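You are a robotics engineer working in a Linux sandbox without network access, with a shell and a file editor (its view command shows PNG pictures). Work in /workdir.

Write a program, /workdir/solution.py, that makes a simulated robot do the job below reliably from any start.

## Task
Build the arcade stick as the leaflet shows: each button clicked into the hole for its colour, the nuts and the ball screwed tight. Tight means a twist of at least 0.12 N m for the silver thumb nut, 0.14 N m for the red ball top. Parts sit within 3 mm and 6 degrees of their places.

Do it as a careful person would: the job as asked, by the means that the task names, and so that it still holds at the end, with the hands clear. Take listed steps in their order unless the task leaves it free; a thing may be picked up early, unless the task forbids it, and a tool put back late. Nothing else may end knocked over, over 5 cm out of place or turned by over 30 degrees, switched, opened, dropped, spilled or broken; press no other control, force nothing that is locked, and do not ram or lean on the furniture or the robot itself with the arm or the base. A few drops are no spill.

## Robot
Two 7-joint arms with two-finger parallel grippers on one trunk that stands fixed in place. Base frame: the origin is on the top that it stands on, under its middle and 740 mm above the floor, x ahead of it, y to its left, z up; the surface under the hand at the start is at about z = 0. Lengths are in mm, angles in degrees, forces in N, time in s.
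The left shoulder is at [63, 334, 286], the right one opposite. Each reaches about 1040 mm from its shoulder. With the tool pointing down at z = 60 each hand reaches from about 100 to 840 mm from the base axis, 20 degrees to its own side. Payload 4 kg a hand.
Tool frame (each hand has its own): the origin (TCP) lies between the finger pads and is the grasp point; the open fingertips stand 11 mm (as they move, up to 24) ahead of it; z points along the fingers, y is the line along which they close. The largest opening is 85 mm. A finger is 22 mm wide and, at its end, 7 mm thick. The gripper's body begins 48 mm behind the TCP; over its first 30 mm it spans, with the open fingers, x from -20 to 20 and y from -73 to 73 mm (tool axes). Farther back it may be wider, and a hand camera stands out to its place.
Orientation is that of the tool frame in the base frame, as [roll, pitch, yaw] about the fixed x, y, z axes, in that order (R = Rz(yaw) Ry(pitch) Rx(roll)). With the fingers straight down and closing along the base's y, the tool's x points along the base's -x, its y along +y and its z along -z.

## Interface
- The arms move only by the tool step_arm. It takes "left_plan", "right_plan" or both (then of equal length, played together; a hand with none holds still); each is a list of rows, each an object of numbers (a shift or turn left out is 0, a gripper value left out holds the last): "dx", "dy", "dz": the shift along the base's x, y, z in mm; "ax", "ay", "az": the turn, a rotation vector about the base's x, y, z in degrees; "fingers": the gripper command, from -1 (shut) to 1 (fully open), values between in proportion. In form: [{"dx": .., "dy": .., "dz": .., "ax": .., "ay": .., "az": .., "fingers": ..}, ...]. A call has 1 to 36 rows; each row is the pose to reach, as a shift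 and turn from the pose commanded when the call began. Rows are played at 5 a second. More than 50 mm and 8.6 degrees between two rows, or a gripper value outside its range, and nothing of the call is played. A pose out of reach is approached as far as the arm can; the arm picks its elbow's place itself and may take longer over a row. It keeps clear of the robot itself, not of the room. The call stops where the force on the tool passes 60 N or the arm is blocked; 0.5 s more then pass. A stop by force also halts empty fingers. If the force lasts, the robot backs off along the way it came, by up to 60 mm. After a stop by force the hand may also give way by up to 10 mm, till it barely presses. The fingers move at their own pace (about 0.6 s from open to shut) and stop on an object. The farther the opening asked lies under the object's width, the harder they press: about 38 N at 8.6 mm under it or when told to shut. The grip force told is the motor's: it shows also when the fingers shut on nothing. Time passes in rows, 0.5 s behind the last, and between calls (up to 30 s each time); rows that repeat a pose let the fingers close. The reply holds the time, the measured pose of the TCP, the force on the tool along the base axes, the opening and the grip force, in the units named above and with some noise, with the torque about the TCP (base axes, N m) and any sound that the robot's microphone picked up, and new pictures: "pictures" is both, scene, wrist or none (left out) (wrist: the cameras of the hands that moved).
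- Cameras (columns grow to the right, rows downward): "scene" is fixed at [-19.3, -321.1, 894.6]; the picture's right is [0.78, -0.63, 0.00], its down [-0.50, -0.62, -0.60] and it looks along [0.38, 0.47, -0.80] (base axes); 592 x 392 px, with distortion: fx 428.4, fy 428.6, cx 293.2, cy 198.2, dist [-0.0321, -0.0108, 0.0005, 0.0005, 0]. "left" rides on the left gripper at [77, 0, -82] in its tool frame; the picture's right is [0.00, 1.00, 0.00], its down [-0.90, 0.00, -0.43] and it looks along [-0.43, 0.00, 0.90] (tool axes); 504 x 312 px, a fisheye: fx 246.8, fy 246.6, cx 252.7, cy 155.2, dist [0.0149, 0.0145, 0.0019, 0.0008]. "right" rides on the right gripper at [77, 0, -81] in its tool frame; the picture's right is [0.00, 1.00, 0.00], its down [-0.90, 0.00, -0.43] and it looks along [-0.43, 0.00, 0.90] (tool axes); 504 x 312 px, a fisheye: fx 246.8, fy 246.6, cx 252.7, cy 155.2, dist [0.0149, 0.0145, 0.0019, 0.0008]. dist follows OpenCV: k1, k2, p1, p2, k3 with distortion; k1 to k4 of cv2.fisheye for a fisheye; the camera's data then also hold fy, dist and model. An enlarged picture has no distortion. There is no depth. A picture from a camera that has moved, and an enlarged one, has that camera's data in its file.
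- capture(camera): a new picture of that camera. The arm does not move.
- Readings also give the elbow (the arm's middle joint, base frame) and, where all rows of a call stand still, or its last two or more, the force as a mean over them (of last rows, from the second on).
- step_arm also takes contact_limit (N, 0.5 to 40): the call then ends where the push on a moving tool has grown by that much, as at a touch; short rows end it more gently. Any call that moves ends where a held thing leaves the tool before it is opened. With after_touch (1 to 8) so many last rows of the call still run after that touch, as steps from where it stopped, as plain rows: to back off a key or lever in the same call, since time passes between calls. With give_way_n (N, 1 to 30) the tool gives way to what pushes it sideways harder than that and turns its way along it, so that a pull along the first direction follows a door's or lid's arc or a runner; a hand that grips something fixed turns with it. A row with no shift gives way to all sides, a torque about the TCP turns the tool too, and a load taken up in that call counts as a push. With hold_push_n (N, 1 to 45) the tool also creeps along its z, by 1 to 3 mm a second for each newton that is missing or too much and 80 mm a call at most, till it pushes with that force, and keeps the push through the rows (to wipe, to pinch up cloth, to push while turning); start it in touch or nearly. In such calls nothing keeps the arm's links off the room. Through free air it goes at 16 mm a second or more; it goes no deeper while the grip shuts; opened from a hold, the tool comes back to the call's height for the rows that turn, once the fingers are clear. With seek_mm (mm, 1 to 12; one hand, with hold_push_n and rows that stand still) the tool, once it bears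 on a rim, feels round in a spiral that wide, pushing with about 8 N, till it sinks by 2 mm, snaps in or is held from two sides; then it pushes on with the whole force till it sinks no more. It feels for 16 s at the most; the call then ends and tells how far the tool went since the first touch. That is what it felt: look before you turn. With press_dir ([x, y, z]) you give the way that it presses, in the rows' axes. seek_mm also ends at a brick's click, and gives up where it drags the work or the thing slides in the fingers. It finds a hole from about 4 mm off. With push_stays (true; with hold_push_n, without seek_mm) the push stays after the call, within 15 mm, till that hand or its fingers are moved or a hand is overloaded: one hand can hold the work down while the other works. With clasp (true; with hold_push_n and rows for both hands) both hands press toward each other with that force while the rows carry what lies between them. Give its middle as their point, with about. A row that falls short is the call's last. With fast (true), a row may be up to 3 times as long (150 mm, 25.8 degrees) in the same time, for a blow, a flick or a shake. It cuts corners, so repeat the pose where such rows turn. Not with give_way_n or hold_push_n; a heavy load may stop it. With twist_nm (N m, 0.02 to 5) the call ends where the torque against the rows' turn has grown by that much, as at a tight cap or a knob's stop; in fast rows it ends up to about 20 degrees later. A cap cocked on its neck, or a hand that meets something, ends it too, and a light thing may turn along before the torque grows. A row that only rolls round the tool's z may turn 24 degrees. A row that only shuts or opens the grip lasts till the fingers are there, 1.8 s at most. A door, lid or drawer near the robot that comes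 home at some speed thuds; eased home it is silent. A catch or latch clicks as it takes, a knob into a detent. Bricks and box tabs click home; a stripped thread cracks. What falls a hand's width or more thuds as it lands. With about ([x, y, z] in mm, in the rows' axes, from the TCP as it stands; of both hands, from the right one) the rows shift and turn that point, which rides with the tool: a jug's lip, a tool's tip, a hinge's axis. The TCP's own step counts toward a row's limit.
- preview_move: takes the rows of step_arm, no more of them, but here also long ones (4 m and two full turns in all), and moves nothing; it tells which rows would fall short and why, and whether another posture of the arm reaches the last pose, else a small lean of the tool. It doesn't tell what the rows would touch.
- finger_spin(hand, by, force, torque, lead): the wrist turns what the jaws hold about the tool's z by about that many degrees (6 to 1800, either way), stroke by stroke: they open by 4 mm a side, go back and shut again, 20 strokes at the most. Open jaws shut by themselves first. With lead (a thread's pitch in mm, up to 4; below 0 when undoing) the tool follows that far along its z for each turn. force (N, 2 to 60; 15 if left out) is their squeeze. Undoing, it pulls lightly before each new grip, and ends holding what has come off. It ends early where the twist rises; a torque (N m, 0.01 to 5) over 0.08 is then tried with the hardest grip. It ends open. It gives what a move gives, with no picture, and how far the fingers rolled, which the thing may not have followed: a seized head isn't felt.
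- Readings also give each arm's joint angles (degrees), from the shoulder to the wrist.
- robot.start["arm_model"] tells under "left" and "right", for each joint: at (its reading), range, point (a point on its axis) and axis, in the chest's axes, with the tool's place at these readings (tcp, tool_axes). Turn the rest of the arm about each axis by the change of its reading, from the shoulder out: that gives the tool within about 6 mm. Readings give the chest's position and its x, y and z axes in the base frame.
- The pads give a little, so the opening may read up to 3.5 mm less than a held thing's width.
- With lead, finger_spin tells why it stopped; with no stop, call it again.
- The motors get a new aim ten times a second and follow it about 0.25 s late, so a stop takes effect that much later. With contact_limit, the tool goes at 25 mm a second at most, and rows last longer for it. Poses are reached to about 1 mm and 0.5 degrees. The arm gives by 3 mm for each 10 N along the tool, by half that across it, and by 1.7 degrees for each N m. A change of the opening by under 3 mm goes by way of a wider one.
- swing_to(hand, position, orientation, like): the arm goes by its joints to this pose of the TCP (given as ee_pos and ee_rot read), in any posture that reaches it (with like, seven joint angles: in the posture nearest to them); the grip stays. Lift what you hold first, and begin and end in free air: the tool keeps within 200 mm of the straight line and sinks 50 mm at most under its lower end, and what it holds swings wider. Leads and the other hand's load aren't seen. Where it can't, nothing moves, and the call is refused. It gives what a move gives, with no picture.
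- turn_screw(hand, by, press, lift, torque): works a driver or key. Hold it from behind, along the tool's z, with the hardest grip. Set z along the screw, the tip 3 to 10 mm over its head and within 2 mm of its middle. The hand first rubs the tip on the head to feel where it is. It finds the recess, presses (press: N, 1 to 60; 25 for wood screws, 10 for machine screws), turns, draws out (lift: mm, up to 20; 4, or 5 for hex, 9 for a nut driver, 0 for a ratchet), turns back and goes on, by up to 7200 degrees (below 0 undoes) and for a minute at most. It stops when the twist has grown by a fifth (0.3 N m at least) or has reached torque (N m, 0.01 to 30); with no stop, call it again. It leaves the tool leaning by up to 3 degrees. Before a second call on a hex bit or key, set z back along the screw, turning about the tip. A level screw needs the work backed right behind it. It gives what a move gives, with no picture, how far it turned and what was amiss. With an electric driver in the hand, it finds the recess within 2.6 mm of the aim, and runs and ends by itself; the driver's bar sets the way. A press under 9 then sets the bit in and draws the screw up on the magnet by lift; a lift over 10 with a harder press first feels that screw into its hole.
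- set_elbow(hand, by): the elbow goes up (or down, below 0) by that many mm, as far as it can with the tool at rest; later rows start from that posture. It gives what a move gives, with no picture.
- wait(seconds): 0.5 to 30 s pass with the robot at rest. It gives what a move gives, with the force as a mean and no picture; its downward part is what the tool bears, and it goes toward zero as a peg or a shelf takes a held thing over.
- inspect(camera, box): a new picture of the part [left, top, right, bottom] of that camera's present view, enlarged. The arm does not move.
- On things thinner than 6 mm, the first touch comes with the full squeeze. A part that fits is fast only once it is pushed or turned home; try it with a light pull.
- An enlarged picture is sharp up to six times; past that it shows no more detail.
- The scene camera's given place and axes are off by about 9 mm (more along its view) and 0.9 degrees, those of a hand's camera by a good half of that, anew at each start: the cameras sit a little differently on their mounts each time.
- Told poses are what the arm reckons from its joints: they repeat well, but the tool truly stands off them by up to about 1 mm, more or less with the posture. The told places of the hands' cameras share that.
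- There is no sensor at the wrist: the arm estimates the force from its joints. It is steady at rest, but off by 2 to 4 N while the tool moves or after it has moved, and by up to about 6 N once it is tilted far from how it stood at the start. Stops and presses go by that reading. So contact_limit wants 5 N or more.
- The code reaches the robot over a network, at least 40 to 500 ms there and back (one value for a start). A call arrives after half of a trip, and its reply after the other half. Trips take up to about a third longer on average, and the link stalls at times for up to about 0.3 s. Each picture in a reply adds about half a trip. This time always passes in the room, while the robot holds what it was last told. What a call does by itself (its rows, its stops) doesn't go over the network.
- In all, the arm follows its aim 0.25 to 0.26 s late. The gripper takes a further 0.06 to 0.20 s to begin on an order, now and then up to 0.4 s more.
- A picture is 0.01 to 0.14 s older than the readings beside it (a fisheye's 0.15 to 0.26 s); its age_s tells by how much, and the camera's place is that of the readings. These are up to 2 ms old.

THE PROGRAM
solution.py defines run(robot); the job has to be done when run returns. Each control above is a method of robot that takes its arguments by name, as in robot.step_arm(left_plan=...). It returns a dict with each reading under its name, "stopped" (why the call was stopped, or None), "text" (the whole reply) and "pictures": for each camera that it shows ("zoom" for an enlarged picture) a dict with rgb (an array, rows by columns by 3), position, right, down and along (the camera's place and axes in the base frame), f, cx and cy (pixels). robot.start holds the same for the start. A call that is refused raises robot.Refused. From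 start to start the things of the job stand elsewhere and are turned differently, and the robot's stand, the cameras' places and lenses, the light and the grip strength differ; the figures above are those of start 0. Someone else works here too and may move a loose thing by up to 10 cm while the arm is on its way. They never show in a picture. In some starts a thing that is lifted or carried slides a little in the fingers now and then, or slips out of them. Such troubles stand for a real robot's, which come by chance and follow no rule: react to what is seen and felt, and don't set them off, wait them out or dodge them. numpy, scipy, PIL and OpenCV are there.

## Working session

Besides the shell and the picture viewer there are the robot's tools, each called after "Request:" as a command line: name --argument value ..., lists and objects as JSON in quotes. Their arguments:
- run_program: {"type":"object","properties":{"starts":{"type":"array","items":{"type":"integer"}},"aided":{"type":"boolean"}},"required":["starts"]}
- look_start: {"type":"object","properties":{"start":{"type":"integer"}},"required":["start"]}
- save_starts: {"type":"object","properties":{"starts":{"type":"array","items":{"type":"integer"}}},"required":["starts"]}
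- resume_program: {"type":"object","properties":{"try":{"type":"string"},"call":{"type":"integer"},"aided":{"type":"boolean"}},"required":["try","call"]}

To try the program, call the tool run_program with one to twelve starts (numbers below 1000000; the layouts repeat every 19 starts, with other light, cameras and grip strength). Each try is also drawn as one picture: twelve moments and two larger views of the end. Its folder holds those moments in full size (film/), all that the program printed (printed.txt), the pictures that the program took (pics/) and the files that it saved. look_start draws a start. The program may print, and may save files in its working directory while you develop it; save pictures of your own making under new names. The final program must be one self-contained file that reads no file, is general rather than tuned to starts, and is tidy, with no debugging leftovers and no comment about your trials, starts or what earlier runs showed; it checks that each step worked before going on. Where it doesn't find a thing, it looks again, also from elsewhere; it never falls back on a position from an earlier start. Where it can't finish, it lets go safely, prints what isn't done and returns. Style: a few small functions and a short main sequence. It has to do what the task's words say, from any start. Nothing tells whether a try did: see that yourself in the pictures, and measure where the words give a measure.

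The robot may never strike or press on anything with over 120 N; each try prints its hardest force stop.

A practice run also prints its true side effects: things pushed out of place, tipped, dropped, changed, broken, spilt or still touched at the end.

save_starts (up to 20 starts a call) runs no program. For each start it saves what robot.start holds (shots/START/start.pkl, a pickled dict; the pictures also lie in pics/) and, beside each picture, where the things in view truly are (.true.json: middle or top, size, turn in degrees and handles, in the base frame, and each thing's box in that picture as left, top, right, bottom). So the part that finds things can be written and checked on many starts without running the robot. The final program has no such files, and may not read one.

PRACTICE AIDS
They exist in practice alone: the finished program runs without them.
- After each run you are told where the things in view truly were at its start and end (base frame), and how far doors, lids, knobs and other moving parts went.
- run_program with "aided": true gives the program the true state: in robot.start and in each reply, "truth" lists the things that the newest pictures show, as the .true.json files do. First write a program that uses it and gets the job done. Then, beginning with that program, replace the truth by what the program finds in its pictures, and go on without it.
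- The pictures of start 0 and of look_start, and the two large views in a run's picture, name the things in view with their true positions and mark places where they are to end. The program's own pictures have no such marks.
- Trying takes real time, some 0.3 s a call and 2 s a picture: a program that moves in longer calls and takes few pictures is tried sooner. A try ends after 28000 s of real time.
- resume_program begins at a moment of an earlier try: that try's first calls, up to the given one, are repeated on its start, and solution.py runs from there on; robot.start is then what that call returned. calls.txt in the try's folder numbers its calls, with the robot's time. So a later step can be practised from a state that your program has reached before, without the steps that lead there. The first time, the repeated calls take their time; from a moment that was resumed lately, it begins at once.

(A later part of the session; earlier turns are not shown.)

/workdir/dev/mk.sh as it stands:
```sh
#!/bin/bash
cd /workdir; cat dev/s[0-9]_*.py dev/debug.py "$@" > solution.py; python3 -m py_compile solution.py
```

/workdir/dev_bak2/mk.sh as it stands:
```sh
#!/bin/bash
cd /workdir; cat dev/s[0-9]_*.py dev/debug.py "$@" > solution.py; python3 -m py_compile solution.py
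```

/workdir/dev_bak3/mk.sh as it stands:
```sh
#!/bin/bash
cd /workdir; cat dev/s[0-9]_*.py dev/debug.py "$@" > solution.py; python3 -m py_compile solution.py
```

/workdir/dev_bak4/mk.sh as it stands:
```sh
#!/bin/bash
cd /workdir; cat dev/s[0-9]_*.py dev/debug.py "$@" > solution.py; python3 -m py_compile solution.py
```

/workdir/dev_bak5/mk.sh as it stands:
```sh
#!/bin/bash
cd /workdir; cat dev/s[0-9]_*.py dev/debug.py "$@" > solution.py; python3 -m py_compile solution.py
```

```bash
cd /workdir && cat dev/s7_*.py dev/s9_*.py dev/debug.py
```

```text
# ---------------------------------------------------------------- the case and the panel

SURVEY = {"right": [(480, -20, -90), (270, -20, -90), (250, 50, 180), (250, -130, 180), (330, -170, 90), (520, -170, 90)],
          "left": [(250, 130, 180), (260, -40, 180), (270, 60, 90), (480, 60, 90), (470, 300, 90), (260, 300, 90)]}


def survey(bench, attempt):
    """Looks over the whole table with each hand in turn, from other places at each attempt."""
    views = []
    for hand in sorted(bench.hands[::-1], key=lambda hand: hand.parked):
        bench.call_up(hand)
        bench.stand_ready(hand)
        for x, y, heading in SURVEY[hand.name]:
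            hand.swing(tool_pose((x + 25 * (attempt % 3), y, 370), heading + 10 * (attempt % 2)))
            views.append(hand.enlarge((0, -25), 130))
        hand.camera.white = white_of(views[-len(SURVEY[hand.name]):])
    return views


def find_plates(bench, views):
    """Finds roughly where the panel and the case lie."""
    found = [max((search_plate(view, drawing, height) for view in views), key=lambda match: match[1])
             for drawing, height in zip(drawings(), (PANEL_ON_RAILS, 20))]
    if min(score for _, score in found) < 0.6:
        raise Setback("the panel or the case is not to be seen")
    bench.panel, bench.case = found[0][0], raised(found[1][0], PANEL_ON_CASE - 20)


def calibrate(bench, hand):
    """Finds how the hand's camera sits on its mount, and exactly where the panel is."""
    stations = [(-60, 200, -105), (60, 140, -35), (-50, 200, 35), (60, 150, 105)]
    panel, quality = fit_mount(bench.views_round(hand, bench.panel[:3, 3], stations, 130), panel_shape, bench.panel)
    if quality < 0.8 or np.linalg.norm(turn_of(hand.camera.mount)) > 3:
        hand.camera.mount = np.eye(4)
        raise Setback("the panel does not look as it should")
    bench.panel = panel


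def measure_case(bench, hand):
    """Finds exactly where the case is. The rough search may have had it half a turn round its board."""
    views = bench.views_round(hand, apply(bench.case, (20, 0, 0)), [(0, 200, -70), (0, 180, 30)], 160)
    guesses = bench.case, bench.case @ frame((80, -10, 0), 180 * UP)
    case = max((search_near(views, case_outline, guess, grid(24, 3), 3, range(-9, 10, 2)) for guess in guesses),
               key=lambda match: match[1])[0]
    case, outline_quality = align(views, case_outline, case, FLAT, (4, 3, 2, 1))
    case, stud_quality = align(views, case_shape, case, FLAT, (1.5, 1, 1))
    if min(outline_quality, stud_quality) < 0.45:
        raise Setback("the case does not look as it should")
    bench.case = case


def panel_grasp(bench, hand):
    """The best grasp through two wide holes clear of the rails, in the panel's frame, and the holes' distance."""
    clash, options = bench.clash(), []
    holes = [np.array([x, y, 0.0]) for x, y, radius in BORES if radius == 15 and x < 75]
    for (a, b), lean in product(permutations(holes, 2), (0, -8, 8)):
        span = gap(a, b)
        grasp = tool_pose((a + b) / 2 - 9 * UP, bearing(b - a) + 90, lean) @ frame(-tip_reach(span - 22) * UP)
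        ends = bench.panel @ grasp, bench.case @ grasp
        if span < 90 and all(map(hand.attains, ends)):
            cost = (gap(grasp[:3, 3], (0, 0)) + 0.3 * gap((grasp @ CAMERA_IN_TOOL)[:3, 3], (20, 0))
                    + max(55 - span, 0) + 3 * abs(lean) + 0.1 * abs(hand.wrist(ends[0]) - hand.wrist(ends[1]))
                    + sum(clash(apply(raised(end, 12), hull(span - 7))) for end in ends))
            options.append((cost, grasp, span))
    if not options:
        raise Unfinished("the panel is out of reach")
    return min(options, key=lambda option: option[0])[1:]


def panel_in_sight(hand, guess, free):
    """The pose of the panel right under the hand."""
    view = hand.look([*apply(hand.pose, (25, 0, 0))[:2], guess[2, 3]], 85, at_load=True)
    pose, quality = align([view], panel_shape, guess, free, (4, 3, 2, 1, 1))
    if quality < 0.6:
        raise Setback("the panel is not where it was")
    return pose


def pick_panel(bench, hand):
    """Lifts the panel. Returns its pose in the tool's frame and the opening that lets go of it."""
    grasp, span = panel_grasp(bench, hand)
    bench.travel(hand, hand.over(bench.panel @ grasp))
    hand.descend(raised(bench.panel @ grasp, 45), opening=span - 7)
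    bench.panel = panel_in_sight(hand, bench.panel, FLAT)
    hand.descend(raised(bench.panel @ grasp, 12))
    hand.descend(bench.panel @ grasp, step=4)
    hand.grip(0)
    if not 17 < span - hand.opening < 34:
        hand.release(span - 7)
        raise Setback("the fingers missed the panel's holes")
    held = np.linalg.inv(hand.pose) @ bench.panel
    hand.load = apply(held, np.vstack(sides(0, 0, -PANEL_THICKNESS, 130, 90, 0))[:, :3])
    hand.rise()
    return held, span - 7


def lies_on(panel, case):
    off = np.linalg.inv(case) @ panel
    return np.linalg.norm(off[:3, 3]) < 2.5 and np.linalg.norm(turn_of(off)) < 1.3


def seat_panel(bench, hand, held):
    """Lowers the held panel over the lever and the studs; returns whether it came to lie flat."""
    bench.travel(hand, hand.over(bench.case @ np.linalg.inv(held)))
    for aside in ((0, 0), (0.7, 0), (-0.7, 0), (0, 0.7), (0, -0.7)):
        for height in (24, 17):
            held = np.linalg.inv(hand.pose) @ panel_in_sight(hand, hand.pose @ held, FREE)
            goal = frame((*aside, 0)) @ bench.case @ np.linalg.inv(held)
            if hand.point[2] > goal[2, 3] + 60:
                hand.move(raised(goal, 55), step=20)
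            hand.descend(raised(goal, height))
        hand.move(raised(goal, -3), step=2, contact_limit=10)
        panel = panel_in_sight(hand, hand.pose @ held, FREE)
        if lies_on(panel, bench.case):
            return True
        held = np.linalg.inv(hand.pose) @ panel
        hand.move(raised(hand.aim, 22), step=5)
    return False


def mount_panel(bench, attempt):
    """Steps 1 and 2 of the leaflet. Takes stock of the loose parts on the way."""
    views = survey(bench, attempt)
    find_plates(bench, views)
    bench.take_relief(views, bench.panel)
    hand = min(bench.hands, key=lambda hand: gap(hand.shoulder, bench.panel[:3, 3]))
    calibrate(bench, hand)
    measure_case(bench, hand)
    held, opening = pick_panel(bench, hand)
    rails = bench.panel
    if not seat_panel(bench, hand, held):
        hand.rise()
        bench.travel(hand, hand.over(rails @ np.linalg.inv(held)))
        hand.move(raised(rails @ np.linalg.inv(held), -3), step=5, contact_limit=10)
        hand.release(opening)
        raise Setback("the panel does not go onto the studs")
    hand.release(opening)
    hand.rise(OPEN)
    bench.panel = bench.case
    check_panel(bench, hand)
    calibrate(bench, next(other for other in bench.hands if other is not hand))
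    bench.take_relief(views, rails)
    bench.take_stock(views, rails)


def check_panel(bench, hand):
    """Measures the seated panel anew from where the hand is, and searches for it if it has been moved."""
    shape, view = top_shape(bench.fitted), hand.look(apply(bench.case, (10, 0, 0)), 130)
    pose, quality = align([view], shape, bench.case, FLAT, (3, 2, 1, 1))
    if quality < 0.5:
        views = bench.views_round(hand, bench.case[:3, 3], [(0, 250, -50), (0, 250, 50)], 230)
        pose = search_near(views, shape, bench.case, grid(111, 3), 3, range(-30, 31, 3))[0]
        pose, quality = align(views, shape, pose, FLAT, (4, 3, 2, 1, 1))
        if quality > 0.6:
            bench.case = bench.panel = pose
        raise Setback("the case is not where it was")
    bench.case = bench.panel = pose


# ---------------------------------------------------------------- the job

def free_hands(bench):
    """Lifts the hand at work clear, and stands what it still holds on the table."""
    for hand in bench.hands:
        if not hand.parked:
            hand.rise()
            if len(hand.load) and hand.grasp:
                put_down(bench, hand, [hand])
            hand.release(OPEN)


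def persist(bench, step, *arguments, attempts=8):
    """Carries out a step, starting it afresh after each setback."""
    for attempt in range(attempts):
        try:
            if attempt:
                free_hands(bench)
            return step(bench, *arguments, attempt)
        except Setback as setback:
            print(f"Trying again: {setback}")
            reason = str(setback)
    raise Unfinished(reason)


def build(bench):
    for hand in sorted(bench.hands, key=lambda hand: abs(hand.point[1])):
        bench.stand_ready(hand)
    persist(bench, mount_panel, attempts=4)
    bench.done.append("panel")
    for kind in KINDS:
        for seat in sorted(bench.seats(kind), key=lambda seat: len(hands_for(bench, kind, apply(bench.case, seat)))):
            persist(bench, fit, Part(kind, seat))
        for part in bench.fitted:
            if part.kind is kind and kind.thread:
                persist(bench, tighten, part, attempts=3)
        bench.done.append(kind.name)


def withdraw(bench, attempt):
    free_hands(bench)
    for hand in bench.hands:
        if not hand.parked:
            bench.stand_ready(hand)


def run(robot):
    bench = Bench(robot)
    try:
        build(bench)
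        print("The arcade stick is built.")
    except (Unfinished, Setback) as trouble:
        left = [name for name in ["panel"] + [kind.name for kind in KINDS] if name not in bench.done]
        print(f"Stopped: {trouble}. Not done: {', '.join(left)}.")
    try:
        persist(bench, withdraw, attempts=4)
    except Unfinished as trouble:
        print(f"The hands could not be taken clear: {trouble}.")


# ---- development only
import pickle as _pk, time as _tm, traceback as _tb, sys as _sys
np.set_printoptions(suppress=True, linewidth=200, precision=2)
_SHOTS = []
_LOG = open('log.txt', 'w')
def log(*a): print(*a, file=_LOG, flush=True)
def xy(p): return np.round(np.r_[p[:3, 3], turn_of(p)], 2)
_SKIP = ('call', 'play', '<listcomp>', '<genexpr>', '<lambda>', 'enlarge', 'run', '_run', '<module>', '_run_code', '_run_module_as_main', 'f', 'w', 'look', 'move', 'persist', 'build')
def _chain(n=3):
    fr = _sys._getframe(1); chain = []
    while fr and len(chain) < n:
        if fr.f_code.co_name not in _SKIP and fr.f_code.co_name[0] != '_' and fr.f_code.co_filename == _chain.__code__.co_filename: chain.append(fr.f_code.co_name)
        fr = fr.f_back
    return '<'.join(chain)
class _Spy:
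    def __init__(s, robot):
        if 'left' not in robot.start.get('pictures', {}) or 'right' not in robot.start['pictures']:
            robot.start['pictures'] = {h: robot.capture(camera=h)['pictures'][h] for h in SIDE}
        s.r = robot; s.start = robot.start; s.Refused = robot.Refused; s.n = 0; s.hands = {}; s.truth = None; s.lasth = 'left'
    def __getattr__(s, name):
        def f(**kw):
            try: r = getattr(s.r, name)(**kw)
            except s.Refused as e: s.n += 1; log('#%d REFUSED' % s.n, _chain(), kw, e); raise
            s.n += 1; tag = _chain()
            if r.get('truth'): s.truth = r['truth']
            if name == 'inspect':
                p = dict(r['pictures']['zoom']); p['tag'] = tag; p['hand'] = kw['camera']; p['call'] = s.n
                h = s.hands[kw['camera']]
                p['mount'] = h.camera.mount.copy(); p['white'] = h.camera.white; p['tool'] = h.pose; p['opening'] = h.opening; p['truth'] = r.get('truth')
                p['jpg'] = cv2.imencode('.png', p.pop('rgb'))[1]
                _SHOTS.append(p); log('#%d shot %d' % (s.n, len(_SHOTS) - 1), tag)
            elif name == 'preview_move':
                if 'every row is in reach' not in r['text']: log('#%d PREVIEW' % s.n, r['text'][:400].replace('\n', ' | '))
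            elif 'time' in r:
                h = kw.get('hand') or ('left' if 'left_plan' in kw else 'right' if 'right_plan' in kw else s.lasth); s.lasth = h
                std = ('time', 'stopped', 'text', 'pictures', 'truth', 'chest position', 'chest axes')
                extra = {k: v for k, v in r.items() if k not in std and not k.startswith(('left_', 'right_', 'stopped in')) and 'joints allow' not in k and not k.startswith('hardest press')}
                j = r[h + '_joint angles']
                log('#%d' % s.n, tag, h[0], 't', r['time'], r[h + '_ee_pos'], r[h + '_ee_rot'], 'F', r[h + '_force'], 'w', r[h + '_gripper_width'], r[h + '_grip_force'], 'e', np.round(r[h + '_elbow']).astype(int).tolist(), 'j3', round(j[2]), 'j7', round(j[6]), ('STOP ' + r['stopped'][:130]) if r['stopped'] else '', extra or '')
            return r
        return f
_hand_init = Hand.__init__
def _hi(self, robot, name, readings):
    _hand_init(self, robot, name, readings); robot.hands[name] = self
Hand.__init__ = _hi
_view_init = View.__init__
def _vi(self, picture, camera, blanks):
    _view_init(self, picture, camera, blanks); _SHOTS[-1]['blanks'] = blanks
View.__init__ = _vi
def _wrap(name, show):
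    g = globals()[name]
    def w(*a, **k):
        r = g(*a, **k); t = show(r, *a, **k)
        if t: log('   ', name, _chain(2), t)
        return r
    globals()[name] = w
_wrap('align', lambda r, views, shape, pose, free, *a, **k: _chain(1) not in ('fit_mount', 'pinpoint', 'find_lie') and '%s q%.2f d%s' % (xy(r[0]), r[1], xy(np.linalg.inv(pose) @ r[0])[list(free)]))
_wrap('search_near', lambda r, *a, **k: _chain(1) not in ('fit_mount', 'pinpoint', 'find_lie') and '%s s%.2f' % (xy(r[0])[[0, 1, 2, 5]], r[1]))
_wrap('search_plate', lambda r, *a, **k: r[1] > 0.6 and '%s s%.2f' % (xy(r[0])[[0, 1, 2, 5]], r[1]))
_wrap('fit_mount', lambda r, views, *a: '%s q%.2f mount %s' % (xy(r[0]), r[1], xy(views[0].camera.mount)))
_wrap('lies_on', lambda r, p, c: '%s %s' % (r, xy(np.linalg.inv(c) @ p)))
_wrap('lower', lambda r, hand, goal, kind: '%s %s off %s' % (kind.name, r, hand.point - goal[:3, 3]))
_wrap('colour_of', lambda r, views, kind, p, pale: len(views) == 1 and _chain(1) == 'pinpoint' and r != kind.colour and 'COLOUR %s' % r)
_ts = Bench.take_stock
def _take_stock(self, views, panel):
    _ts(self, views, panel); log('    STOCK', len(self.loose), ' '.join('%s(%d,%d,%d)' % (p.kind.name[:3], *p.point) for p in self.loose)); np.save('relief.npy', self.relief.astype(np.int16))
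Bench.take_stock = _take_stock
_sb = Setback.__init__
def _si(self, *a): _sb(self, *a); log("!! SETBACK", _chain(), *a)
Setback.__init__ = _si
_pick = pick
def pick(bench, hand, part, bound, attempt):
    log('== PICK', part.kind.name, part.point, hand.name, attempt); return _pick(bench, hand, part, bound, attempt)
_wrap('pinpoint', lambda r, views, kind, *a: '%s %s s%.2f' % (kind.name, r[0], r[1]))
_wrap('find_lie', lambda r, views, kind, p: len(views) == 2 and '%s s%.2f tilt %d at %s hd %d' % (kind.name, r[0], r[1], apply(r[2], kind.height / 2 * UP), heading_of(r[2])))
_st = Bench.strays
def _strays(self, views, kind):
    r = _st(self, views, kind); log('    STRAYS', kind.name, [np.round(p[:2]).tolist() for p in r[:4]]); return r
Bench.strays = _strays
_wrap('pick_fallen', lambda r, *a: 'lean %d foot %s' % (r.grasp.lean, r.grasp.foot))
_wrap('choose_grip', lambda r, *a: r.lean and 'LEAN')
_wrap('click', lambda r, bench, hand, part: 'z %.1f' % (hand.point[2] - bench.case[2, 3] - 10 - tip_reach(0)))
_CK = {}
_persist = persist
def persist(bench, step, *a, **k):
    if bench.relief is not None:
        n = bench.hands[0].robot.n
        _CK[n] = dict(cams=[(h.camera.mount, h.camera.white, h.parked) for h in bench.hands], case=bench.case, done=list(bench.done), relief=cv2.imencode('.png', bench.relief.astype(np.uint16))[1].tobytes(),
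                      loose=[(p.kind.name, p.point) for p in bench.loose], fitted=[(p.kind.name, p.point) for p in bench.fitted])
        log('== STEP', n, step.__name__, a and (a[0].kind.name, a[0].point[:2]))
    return _persist(bench, step, *a, **k)
_build = build
def build(bench):
    global _BENCH
    _BENCH = bench; _build(bench)
_run = run
def run(robot):
    t0 = _tm.time()
    try: _run(_Spy(robot))
    except Exception:
        log(_tb.format_exc()); print(_tb.format_exc()[-600:])
    _pk.dump(_SHOTS, open('shots.pkl', 'wb')); _pk.dump(_CK, open('ck.pkl', 'wb')); log('real', _tm.time() - t0, 'cpu', _tm.process_time())
```

```bash
cd /workdir && cat dev/s8_*.py
```

```text
# ---------------------------------------------------------------- the loose parts

WRISTS = range(-165, 166, 15)
Grip = namedtuple("Grip", "kind foot lean")     # the foot's place in the tool's frame, and the tool's lean


def usual_grip(kind, lean, room=TALL):
    """The grip for a part with this much room under its foot."""
    tips = tool_pose((max(kind.tips, 0.5 - room) + lean / 8) * UP, 0, lean)
    return Grip(kind, apply(np.linalg.inv(tips), (0, 0, 0)) + tip_reach(kind.width) * UP, lean)


def holding(grip, foot, heading):
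    """The tool's pose when the part's foot is at this point."""
    return tool_pose(foot, heading, grip.lean) @ frame(-grip.foot)


def hands_for(bench, kind, point):
    return [hand for hand in bench.hands if hand.reaches(point + (kind.tips + 23) * UP)]


def headings(bench, hand, grip, foot):
    """The cost and the heading of clearly different ways to hold a part at a place, the freest first."""
    clash, options, distinct = bench.clash(), [], []
    on_panel = foot[2] > 20
    points = hull(grip.kind.width + (6 if on_panel else 14))
    for wrist in WRISTS:
        heading = heading_of(hand.stance(foot, wrist))
        pose = holding(grip, foot, heading)
        if hand.attains(pose):
            sight = on_panel * gap((pose @ CAMERA_IN_TOOL)[:3, 3], bench.case[:3, 3])
            options.append((clash(apply(pose, points)) + 0.2 * sight + 0.1 * abs(wrist - hand.wrist(hand.pose)), heading))
    for cost, heading in sorted(options):
        if all(abs(wrap(heading - taken)) > 25 for _, taken in distinct):
            distinct.append((cost, heading))
    return distinct


def least_cost(bench, hand, grip, foot):
    return min(headings(bench, hand, grip, foot), default=(1e6,))[0]


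def choose_grip(bench, hand, kind, places, attempt):
    """An upright or a leaning grip, whichever is freer at these places; the other one after two failures."""
    grips = [usual_grip(kind, lean, places[0][2]) for lean in (0, 12)]
    grips.sort(key=lambda grip: 6 * grip.lean + sum(least_cost(bench, hand, grip, foot) for foot in places))
    return grips[attempt % 4 == 2]


def approach(bench, hand, grip, foot, attempt=0):
    """Travels to over a place with the freest turn of the wrist, and returns the heading."""
    for _, heading in headings(bench, hand, grip, foot)[attempt % 2:][:6]:
        try:
            bench.travel(hand, hand.over(holding(grip, foot, heading)))
        except NoWay:
            continue
        if hand.can_move(holding(grip, foot, heading)):
            return heading
        hand.snags.append(holding(grip, foot, heading))
    raise Setback(f"the {hand.name} hand finds no way down")


def close_views(bench, hand, kind, point):
    return bench.views_round(hand, point + kind.height / 2 * UP, [(0, 150, -60), (0, 150, 60)], 50)


def find_level(bench, hand, part):
    """Tells from two sides whether a part stands on the table or on the holder."""
    kind, point = part
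    point, score = pinpoint(close_views(bench, hand, kind, point), kind, [(*point[:2], foot) for foot in kind.feet])
    if score < 0.65:
        bench.refuted.append(part)
        raise Setback(f"the {kind.name} is not where it was")
    return Part(kind, point)


def confirm(bench, hand, part):
    """Takes a close look at a part, and returns its exact place."""
    seen = identify(hand.look(part.point + part.kind.height / 2 * UP, 36), part)
    if seen is None:
        bench.refuted.append(part)
        raise Setback(f"the {part.kind.name} is not where it was")
    if seen.kind is not part.kind:
        bench.loose = [other for other in bench.loose if other.kind is not seen.kind] + [seen]
        raise Setback(f"what looked like a {part.kind.name} is a {seen.kind.name}")
    return seen.point


def seize(hand, kind, pose, width):
    """Shuts the fingers, which stand on either side of a part at this pose."""
    hand.grip(0)
    if not -5 < hand.opening - width < 2.5:
        hand.release(width + 14)
        raise Setback(f"the fingers did not close on a {kind.name}")
    hand.load = corners_of(kind, np.linalg.inv(hand.pose) @ pose)


def pick(bench, hand, part, bound_for, attempt):
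    """Lifts a part off the table, with a grip that also suits the places it is bound for."""
    kind = part.kind
    bench.forget(part)
    bench.last_seen = part.point
    if len(kind.feet) > 1:
        part = find_level(bench, hand, part)
    grip = choose_grip(bench, hand, kind, [part.point, *bound_for], attempt)
    heading = approach(bench, hand, grip, part.point, attempt)
    over_top = kind.height - kind.tips
    hand.descend(raised(holding(grip, part.point, heading), max(over_top + 20, 48 - kind.tips)), opening=kind.width + 14)
    point = confirm(bench, hand, part)
    hand.descend(raised(holding(grip, point, heading), over_top + 6))
    hand.descend(holding(grip, point, heading), step=4)
    grip = grip._replace(foot=apply(np.linalg.inv(hand.pose), point) * (1, 0, 1))
    seize(hand, kind, frame(point), kind.width)
    hand.grasp = grip
    hand.rise()


def check_load(hand):
    """Looks whether the part still sits in the fingers where it was gripped."""
    kind = hand.grasp.kind
    held = frame(apply(hand.pose, hand.grasp.foot), heading_of(hand.pose) * UP)
    view = hand.look(held[:3, 3] + kind.height / 2 * UP, 32, at_load=True)
    slides = np.array([hand.pose[:3, :2] @ (x, y) for x in np.arange(-12, 12.1, 0.5) for y in np.arange(-3, 3.1, 0.5)])
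    pose, support = search_near([view], kind.shape, held, slides, 0.8)
    slid = abs((pose - held)[:3, 3] @ hand.pose[:3, 0]) > 4.5 and support > 0.6 * kind.par
    if slid or not -3.5 < hand.opening - kind.width < 2.5:
        raise Setback(f"the {kind.name} has shifted in the fingers")


def lower(hand, goal, kind):
    """Lowers the held part into its seat, feeling for the way if it meets a rim. Returns whether it is in."""
    hand.descend(raised(goal, kind.entry - kind.rest + 8))
    hand.move(raised(goal, -2), step=2.5, contact_limit=7)
    for feel in ({}, {"seek_mm": 4}):
        if hand.point[2] > goal[2, 3] + 2.5:
            hand.press(10, **feel)
    return hand.point[2] < goal[2, 3] + 2.5 and gap(hand.point, goal[:3, 3]) < 7


def insert(bench, hand, seat):
    """Puts the held part into a seat, and lets go of it."""
    kind = hand.grasp.kind
    for retry in range(4):
        foot = apply(bench.case, seat + kind.rest * UP)
        heading = approach(bench, hand, hand.grasp, foot, retry)
        bench.last_seen = foot
        check_load(hand)
        check_panel(bench, hand)
        if lower(hand, holding(hand.grasp, apply(bench.case, seat + kind.rest * UP), heading), kind):
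            hand.release(kind.width + 6)
            bench.last_seen = None
            return
        hand.rise()
    raise Setback(f"the {kind.name} does not go in")


def click(bench, hand, part):
    """Presses a button, which stands in its hole under the hand, home with the shut fingertips."""
    goal = hand.aim.copy()
    goal[:3, 3] = apply(bench.case, part.point + (part.kind.home + part.kind.height) * UP) - tip_reach(0) * goal[:3, 2]
    hand.move(raised(goal, 15), step=8)
    hand.grip(0)
    hand.move(raised(goal, -3), step=2.5, contact_limit=10)
    hand.press(18)
    if abs(hand.point[2] - goal[2, 3]) > 3:
        raise Setback(f"the {part.kind.name} does not go home")


def is_seated(bench, hand, part):
    """Whether a look from where the hand is shows a part in its seat, home or not."""
    check_panel(bench, hand)
    kind, pose = part.kind, bench.case @ frame(part.point)
    view = hand.look(apply(pose, max(kind.home, 0) * UP), 40)
    shifts = np.vstack([grid(2.5, 0.5) + height * UP for height in np.arange(0, kind.rest - kind.home + 1)])
    return search_near([view], fitted_shape(kind), pose, shifts, 0.8)[1] > 0.7 * kind.par


def put_down(bench, hand, takers):
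    """Sets the held part down on a free spot that these hands reach, and returns the spot."""
    grip, clash = hand.grasp, bench.clash()
    room = np.vstack([circle((0, 0, z), radius) for radius, z in ((1, 3), (20, 3), (40, 3), (65, 40), (100, 100))])
    spots = [spot for spot in grid(300, 15) + (300, 80, 0) if all(taker.reaches(spot + 40 * UP) for taker in takers)
             and all(gap(spot, snag[:3, 3]) > 60 for snag in hand.snags)]
    costs = {tuple(spot): clash(spot + room) / 4 + 0.1 * gap(spot, hand.point) for spot in spots}
    spot = np.array(min(spread(sorted(costs, key=costs.get), 35)[:50],
                        key=lambda spot: costs[spot] + least_cost(bench, hand, grip, np.array(spot))))
    goal = holding(grip, spot, approach(bench, hand, grip, spot))
    bench.last_seen = spot
    hand.descend(raised(goal, 8))
    hand.move(raised(goal, -6), step=2, contact_limit=6)
    hand.release(hand.opening + 14)
    hand.rise(OPEN)
    return spot


# ---------------------------------------------------------------- parts that have gone astray

Fallen = namedtuple("Fallen", "cost tool width lean")     # a grasp, and the lean to put the part down with


def fallen_grasps(kind, tilt, pose):
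    """Ways to take a fallen part, with a cost for how far from upright they leave it.

    The hand rights a part by leaning forwards. A grasp from another side only serves to get it into the open.
    """
    for turn, lean, aside in product(range(0, 360, 30 if tilt == 180 else 90), (27, 15, 0, -15), (0, -5, 5)):
        endwise = tilt < 180 and turn % 180
        width = kind.height * np.sin(np.radians(tilt)) if endwise else kind.width
        point = apply(pose, (kind.height if endwise else kind.tips + kind.ring[1]) / 2 * UP)
        depth = min(point[2] - 1 - abs(lean) / 5, 8)
        tool = tool_pose(point + aside * towards(heading_of(pose) + turn), heading_of(pose) + turn, lean)
        gain = min(tilt, lean + 55) * (tilt == 180 or not turn)
        yield Fallen(4 * abs(aside) - 2 * gain, tool @ frame((depth - tip_reach(width)) * UP), width, lean - gain)


def pick_fallen(bench, kind, tilt, pose):
    """Lifts a fallen part so that it can be put down as near to upright as the wrist allows. Returns the hand."""
    clash = bench.clash()
    options = [(grasp.cost + clash(apply(grasp.tool, hull(grasp.width + 10))) + 30 * hand.parked, hand, grasp)
               for grasp in fallen_grasps(kind, tilt, pose) for hand in bench.hands if hand.attains(grasp.tool)]
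    if not options:
        raise Setback(f"the fallen {kind.name} is out of reach")
    _, hand, (_, tool, width, lean) = min(options, key=lambda option: option[0])
    bench.travel(hand, hand.over(tool))
    hand.descend(raised(tool, 45), opening=width + 10)
    hand.descend(tool, step=4)
    seize(hand, kind, pose, width)
    up, middle = tool_pose((0, 0, 0), 0, lean)[2, :3], hand.load.mean(0)
    hand.grasp = Grip(kind, middle + up * ((hand.load - middle) @ up).min(), lean)
    hand.rise()
    return hand


def examine(bench, kind, points):
    """Looks closely at one place after another for a part of this kind. Returns the best of what find_lie gives."""
    lies = [(0, 0, None)]
    for point in points:
        hand = min(hands_for(bench, kind, point), key=lambda hand: hand.parked, default=None)
        if hand and lies[-1][0] < 0.78:
            lie = find_lie(close_views(bench, hand, kind, point), kind, point)
            lies += [lie] * bench.is_vacant(middle_of(kind, lie[2]), 12)
    return max(lies, key=lambda lie: lie[0])


def stand_up(bench, kind, points):
    """Searches these places for a part, and turns it until it stands upright."""
    for turns in range(5):
        score, tilt, pose = examine(bench, kind, points)
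        if score < 0.64:
            break
        if not tilt:
            bench.loose.append(Part(kind, pose[:3, 3]))
            return
        bench.last_seen = pose[:3, 3]
        hand = pick_fallen(bench, kind, tilt, pose)
        points = [put_down(bench, hand, [hand])]
    if turns:
        raise Setback(f"the {kind.name} does not stay upright")


def recover(bench, kind, views):
    """Searches views for the parts that are missed. One of this kind may have fallen over, and is stood up."""
    count = len(bench.loose)
    bench.take_stock(views, bench.panel)
    if kind.tilts:
        for part in bench.loose[count:]:
            if part.kind is kind:
                bench.forget(part)
                stand_up(bench, kind, [part.point])
        if kind in bench.missed():
            stand_up(bench, kind, bench.strays(views, kind)[:4])


def look_around(bench, point):
    """Views of the surroundings of a place."""
    hand = next(hand for hand in bench.hands if not hand.parked)
    wrist = np.clip(hand.wrist(hand.pose), -165, 165)
    return [bench.view_from(hand, point * (1, 1, 0) + 80 * towards(angle) + 290 * UP, wrist, point, 170)
            for angle in (180, 60, -60)]


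# ---------------------------------------------------------------- fitting the parts

def fetch(bench, kind, foot, attempt):
    """Gets a part of this kind into a hand that reaches the place, and returns that hand."""
    if bench.last_seen is not None:
        point, bench.last_seen = bench.last_seen, None
        recover(bench, kind, look_around(bench, point))
    if not any(part.kind is kind for part in bench.loose):
        recover(bench, kind, survey(bench, attempt + 1))
    takers = hands_for(bench, kind, foot)
    options = [(hand, part) for part in bench.loose if part.kind is kind for hand in hands_for(bench, kind, part.point)]
    if not options:
        raise Setback(f"no {kind.name} is to be seen within reach")
    hand, part = min(options, key=lambda pair: (pair[0] not in takers, pair[0].parked,
                                                len(hands_for(bench, kind, pair[1].point))))
    if hand not in takers:
        pick(bench, hand, part, [], attempt)
        hand, part = takers[0], Part(kind, put_down(bench, hand, bench.hands))
    pick(bench, hand, part, [foot], attempt)
    return hand


def visit(bench, hand, part, attempt):
    """Takes an empty hand to over a seat. Returns the grip and the heading for working there."""
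    foot = apply(bench.case, part.point + part.kind.rest * UP)
    grip = choose_grip(bench, hand, part.kind, [foot], attempt)
    heading = approach(bench, hand, grip, foot, attempt)
    check_panel(bench, hand)
    return grip, heading


def fit(bench, part, attempt):
    """Fills a seat. After a setback it first looks whether the part has got there all the same."""
    kind, foot = part.kind, apply(bench.case, part.point + part.kind.rest * UP)
    hand = min(hands_for(bench, kind, foot), key=lambda hand: hand.parked, default=None)
    if hand is None:
        raise Unfinished(f"the seat of a {kind.name} is out of reach")
    if not (bench.tried is part and visit(bench, hand, part, 0) and is_seated(bench, hand, part)):
        hand = fetch(bench, kind, foot, attempt)
        bench.tried = part
        insert(bench, hand, part.point)
    if kind in BUTTONS:
        click(bench, hand, part)
    hand.rise(OPEN)
    if not is_seated(bench, hand, part):
        bench.last_seen = foot
        raise Setback(f"the {kind.name} is not in its place")
    bench.fitted.append(part)
    bench.last_seen = None


def tighten(bench, part, attempt):
    """Screws a part down until it is tight. Short strokes with the farther arm keep camera and elbow clear."""
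    kind, (lead, torque) = part.kind, part.kind.thread
    foot = apply(bench.case, part.point)
    hand = max(hands_for(bench, kind, foot), key=lambda hand: gap(hand.shoulder, foot))
    grip, heading = visit(bench, hand, part, attempt)
    start = holding(grip, apply(bench.case, part.point + (kind.home + 1.5) * UP), heading) @ frame(turn=-30 * UP)
    hand.descend(raised(start, kind.height + 10), opening=kind.width + 10)
    hand.descend(start, step=4)
    for _ in range(50):
        stopped = hand.call("finger_spin", hand=hand.name, by=60, force=25, torque=torque, lead=lead)["stopped"]
        if stopped:
            break
        hand.move(start)
    hand.rise(OPEN)
    if "rose to the torque" not in (stopped or ""):
        raise Setback(f"the {kind.name} did not come tight")
    if not is_seated(bench, hand, part):
        raise Setback(f"the {kind.name} is not in its place")
```

```bash
cd /workdir && dev/mk.sh && wc -l solution.py && df -h /workdir | tail -1 && free -g | head -2 && ls runs 2>/dev/null | tail -5; ls
```

```text
1639 solution.py
/dev/vda        252G  5.5G   76G   7% /
               total        used        free      shared  buff/cache   available
Mem:               3           0           3           0           0           3
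024_start73
025_start57
025_start66
025_start71
025_start73
__pycache__
dev
dev_bak1
dev_bak2
dev_bak3
dev_bak4
dev_bak5
pics
runs
shots
solution.py
start0
tmp
```

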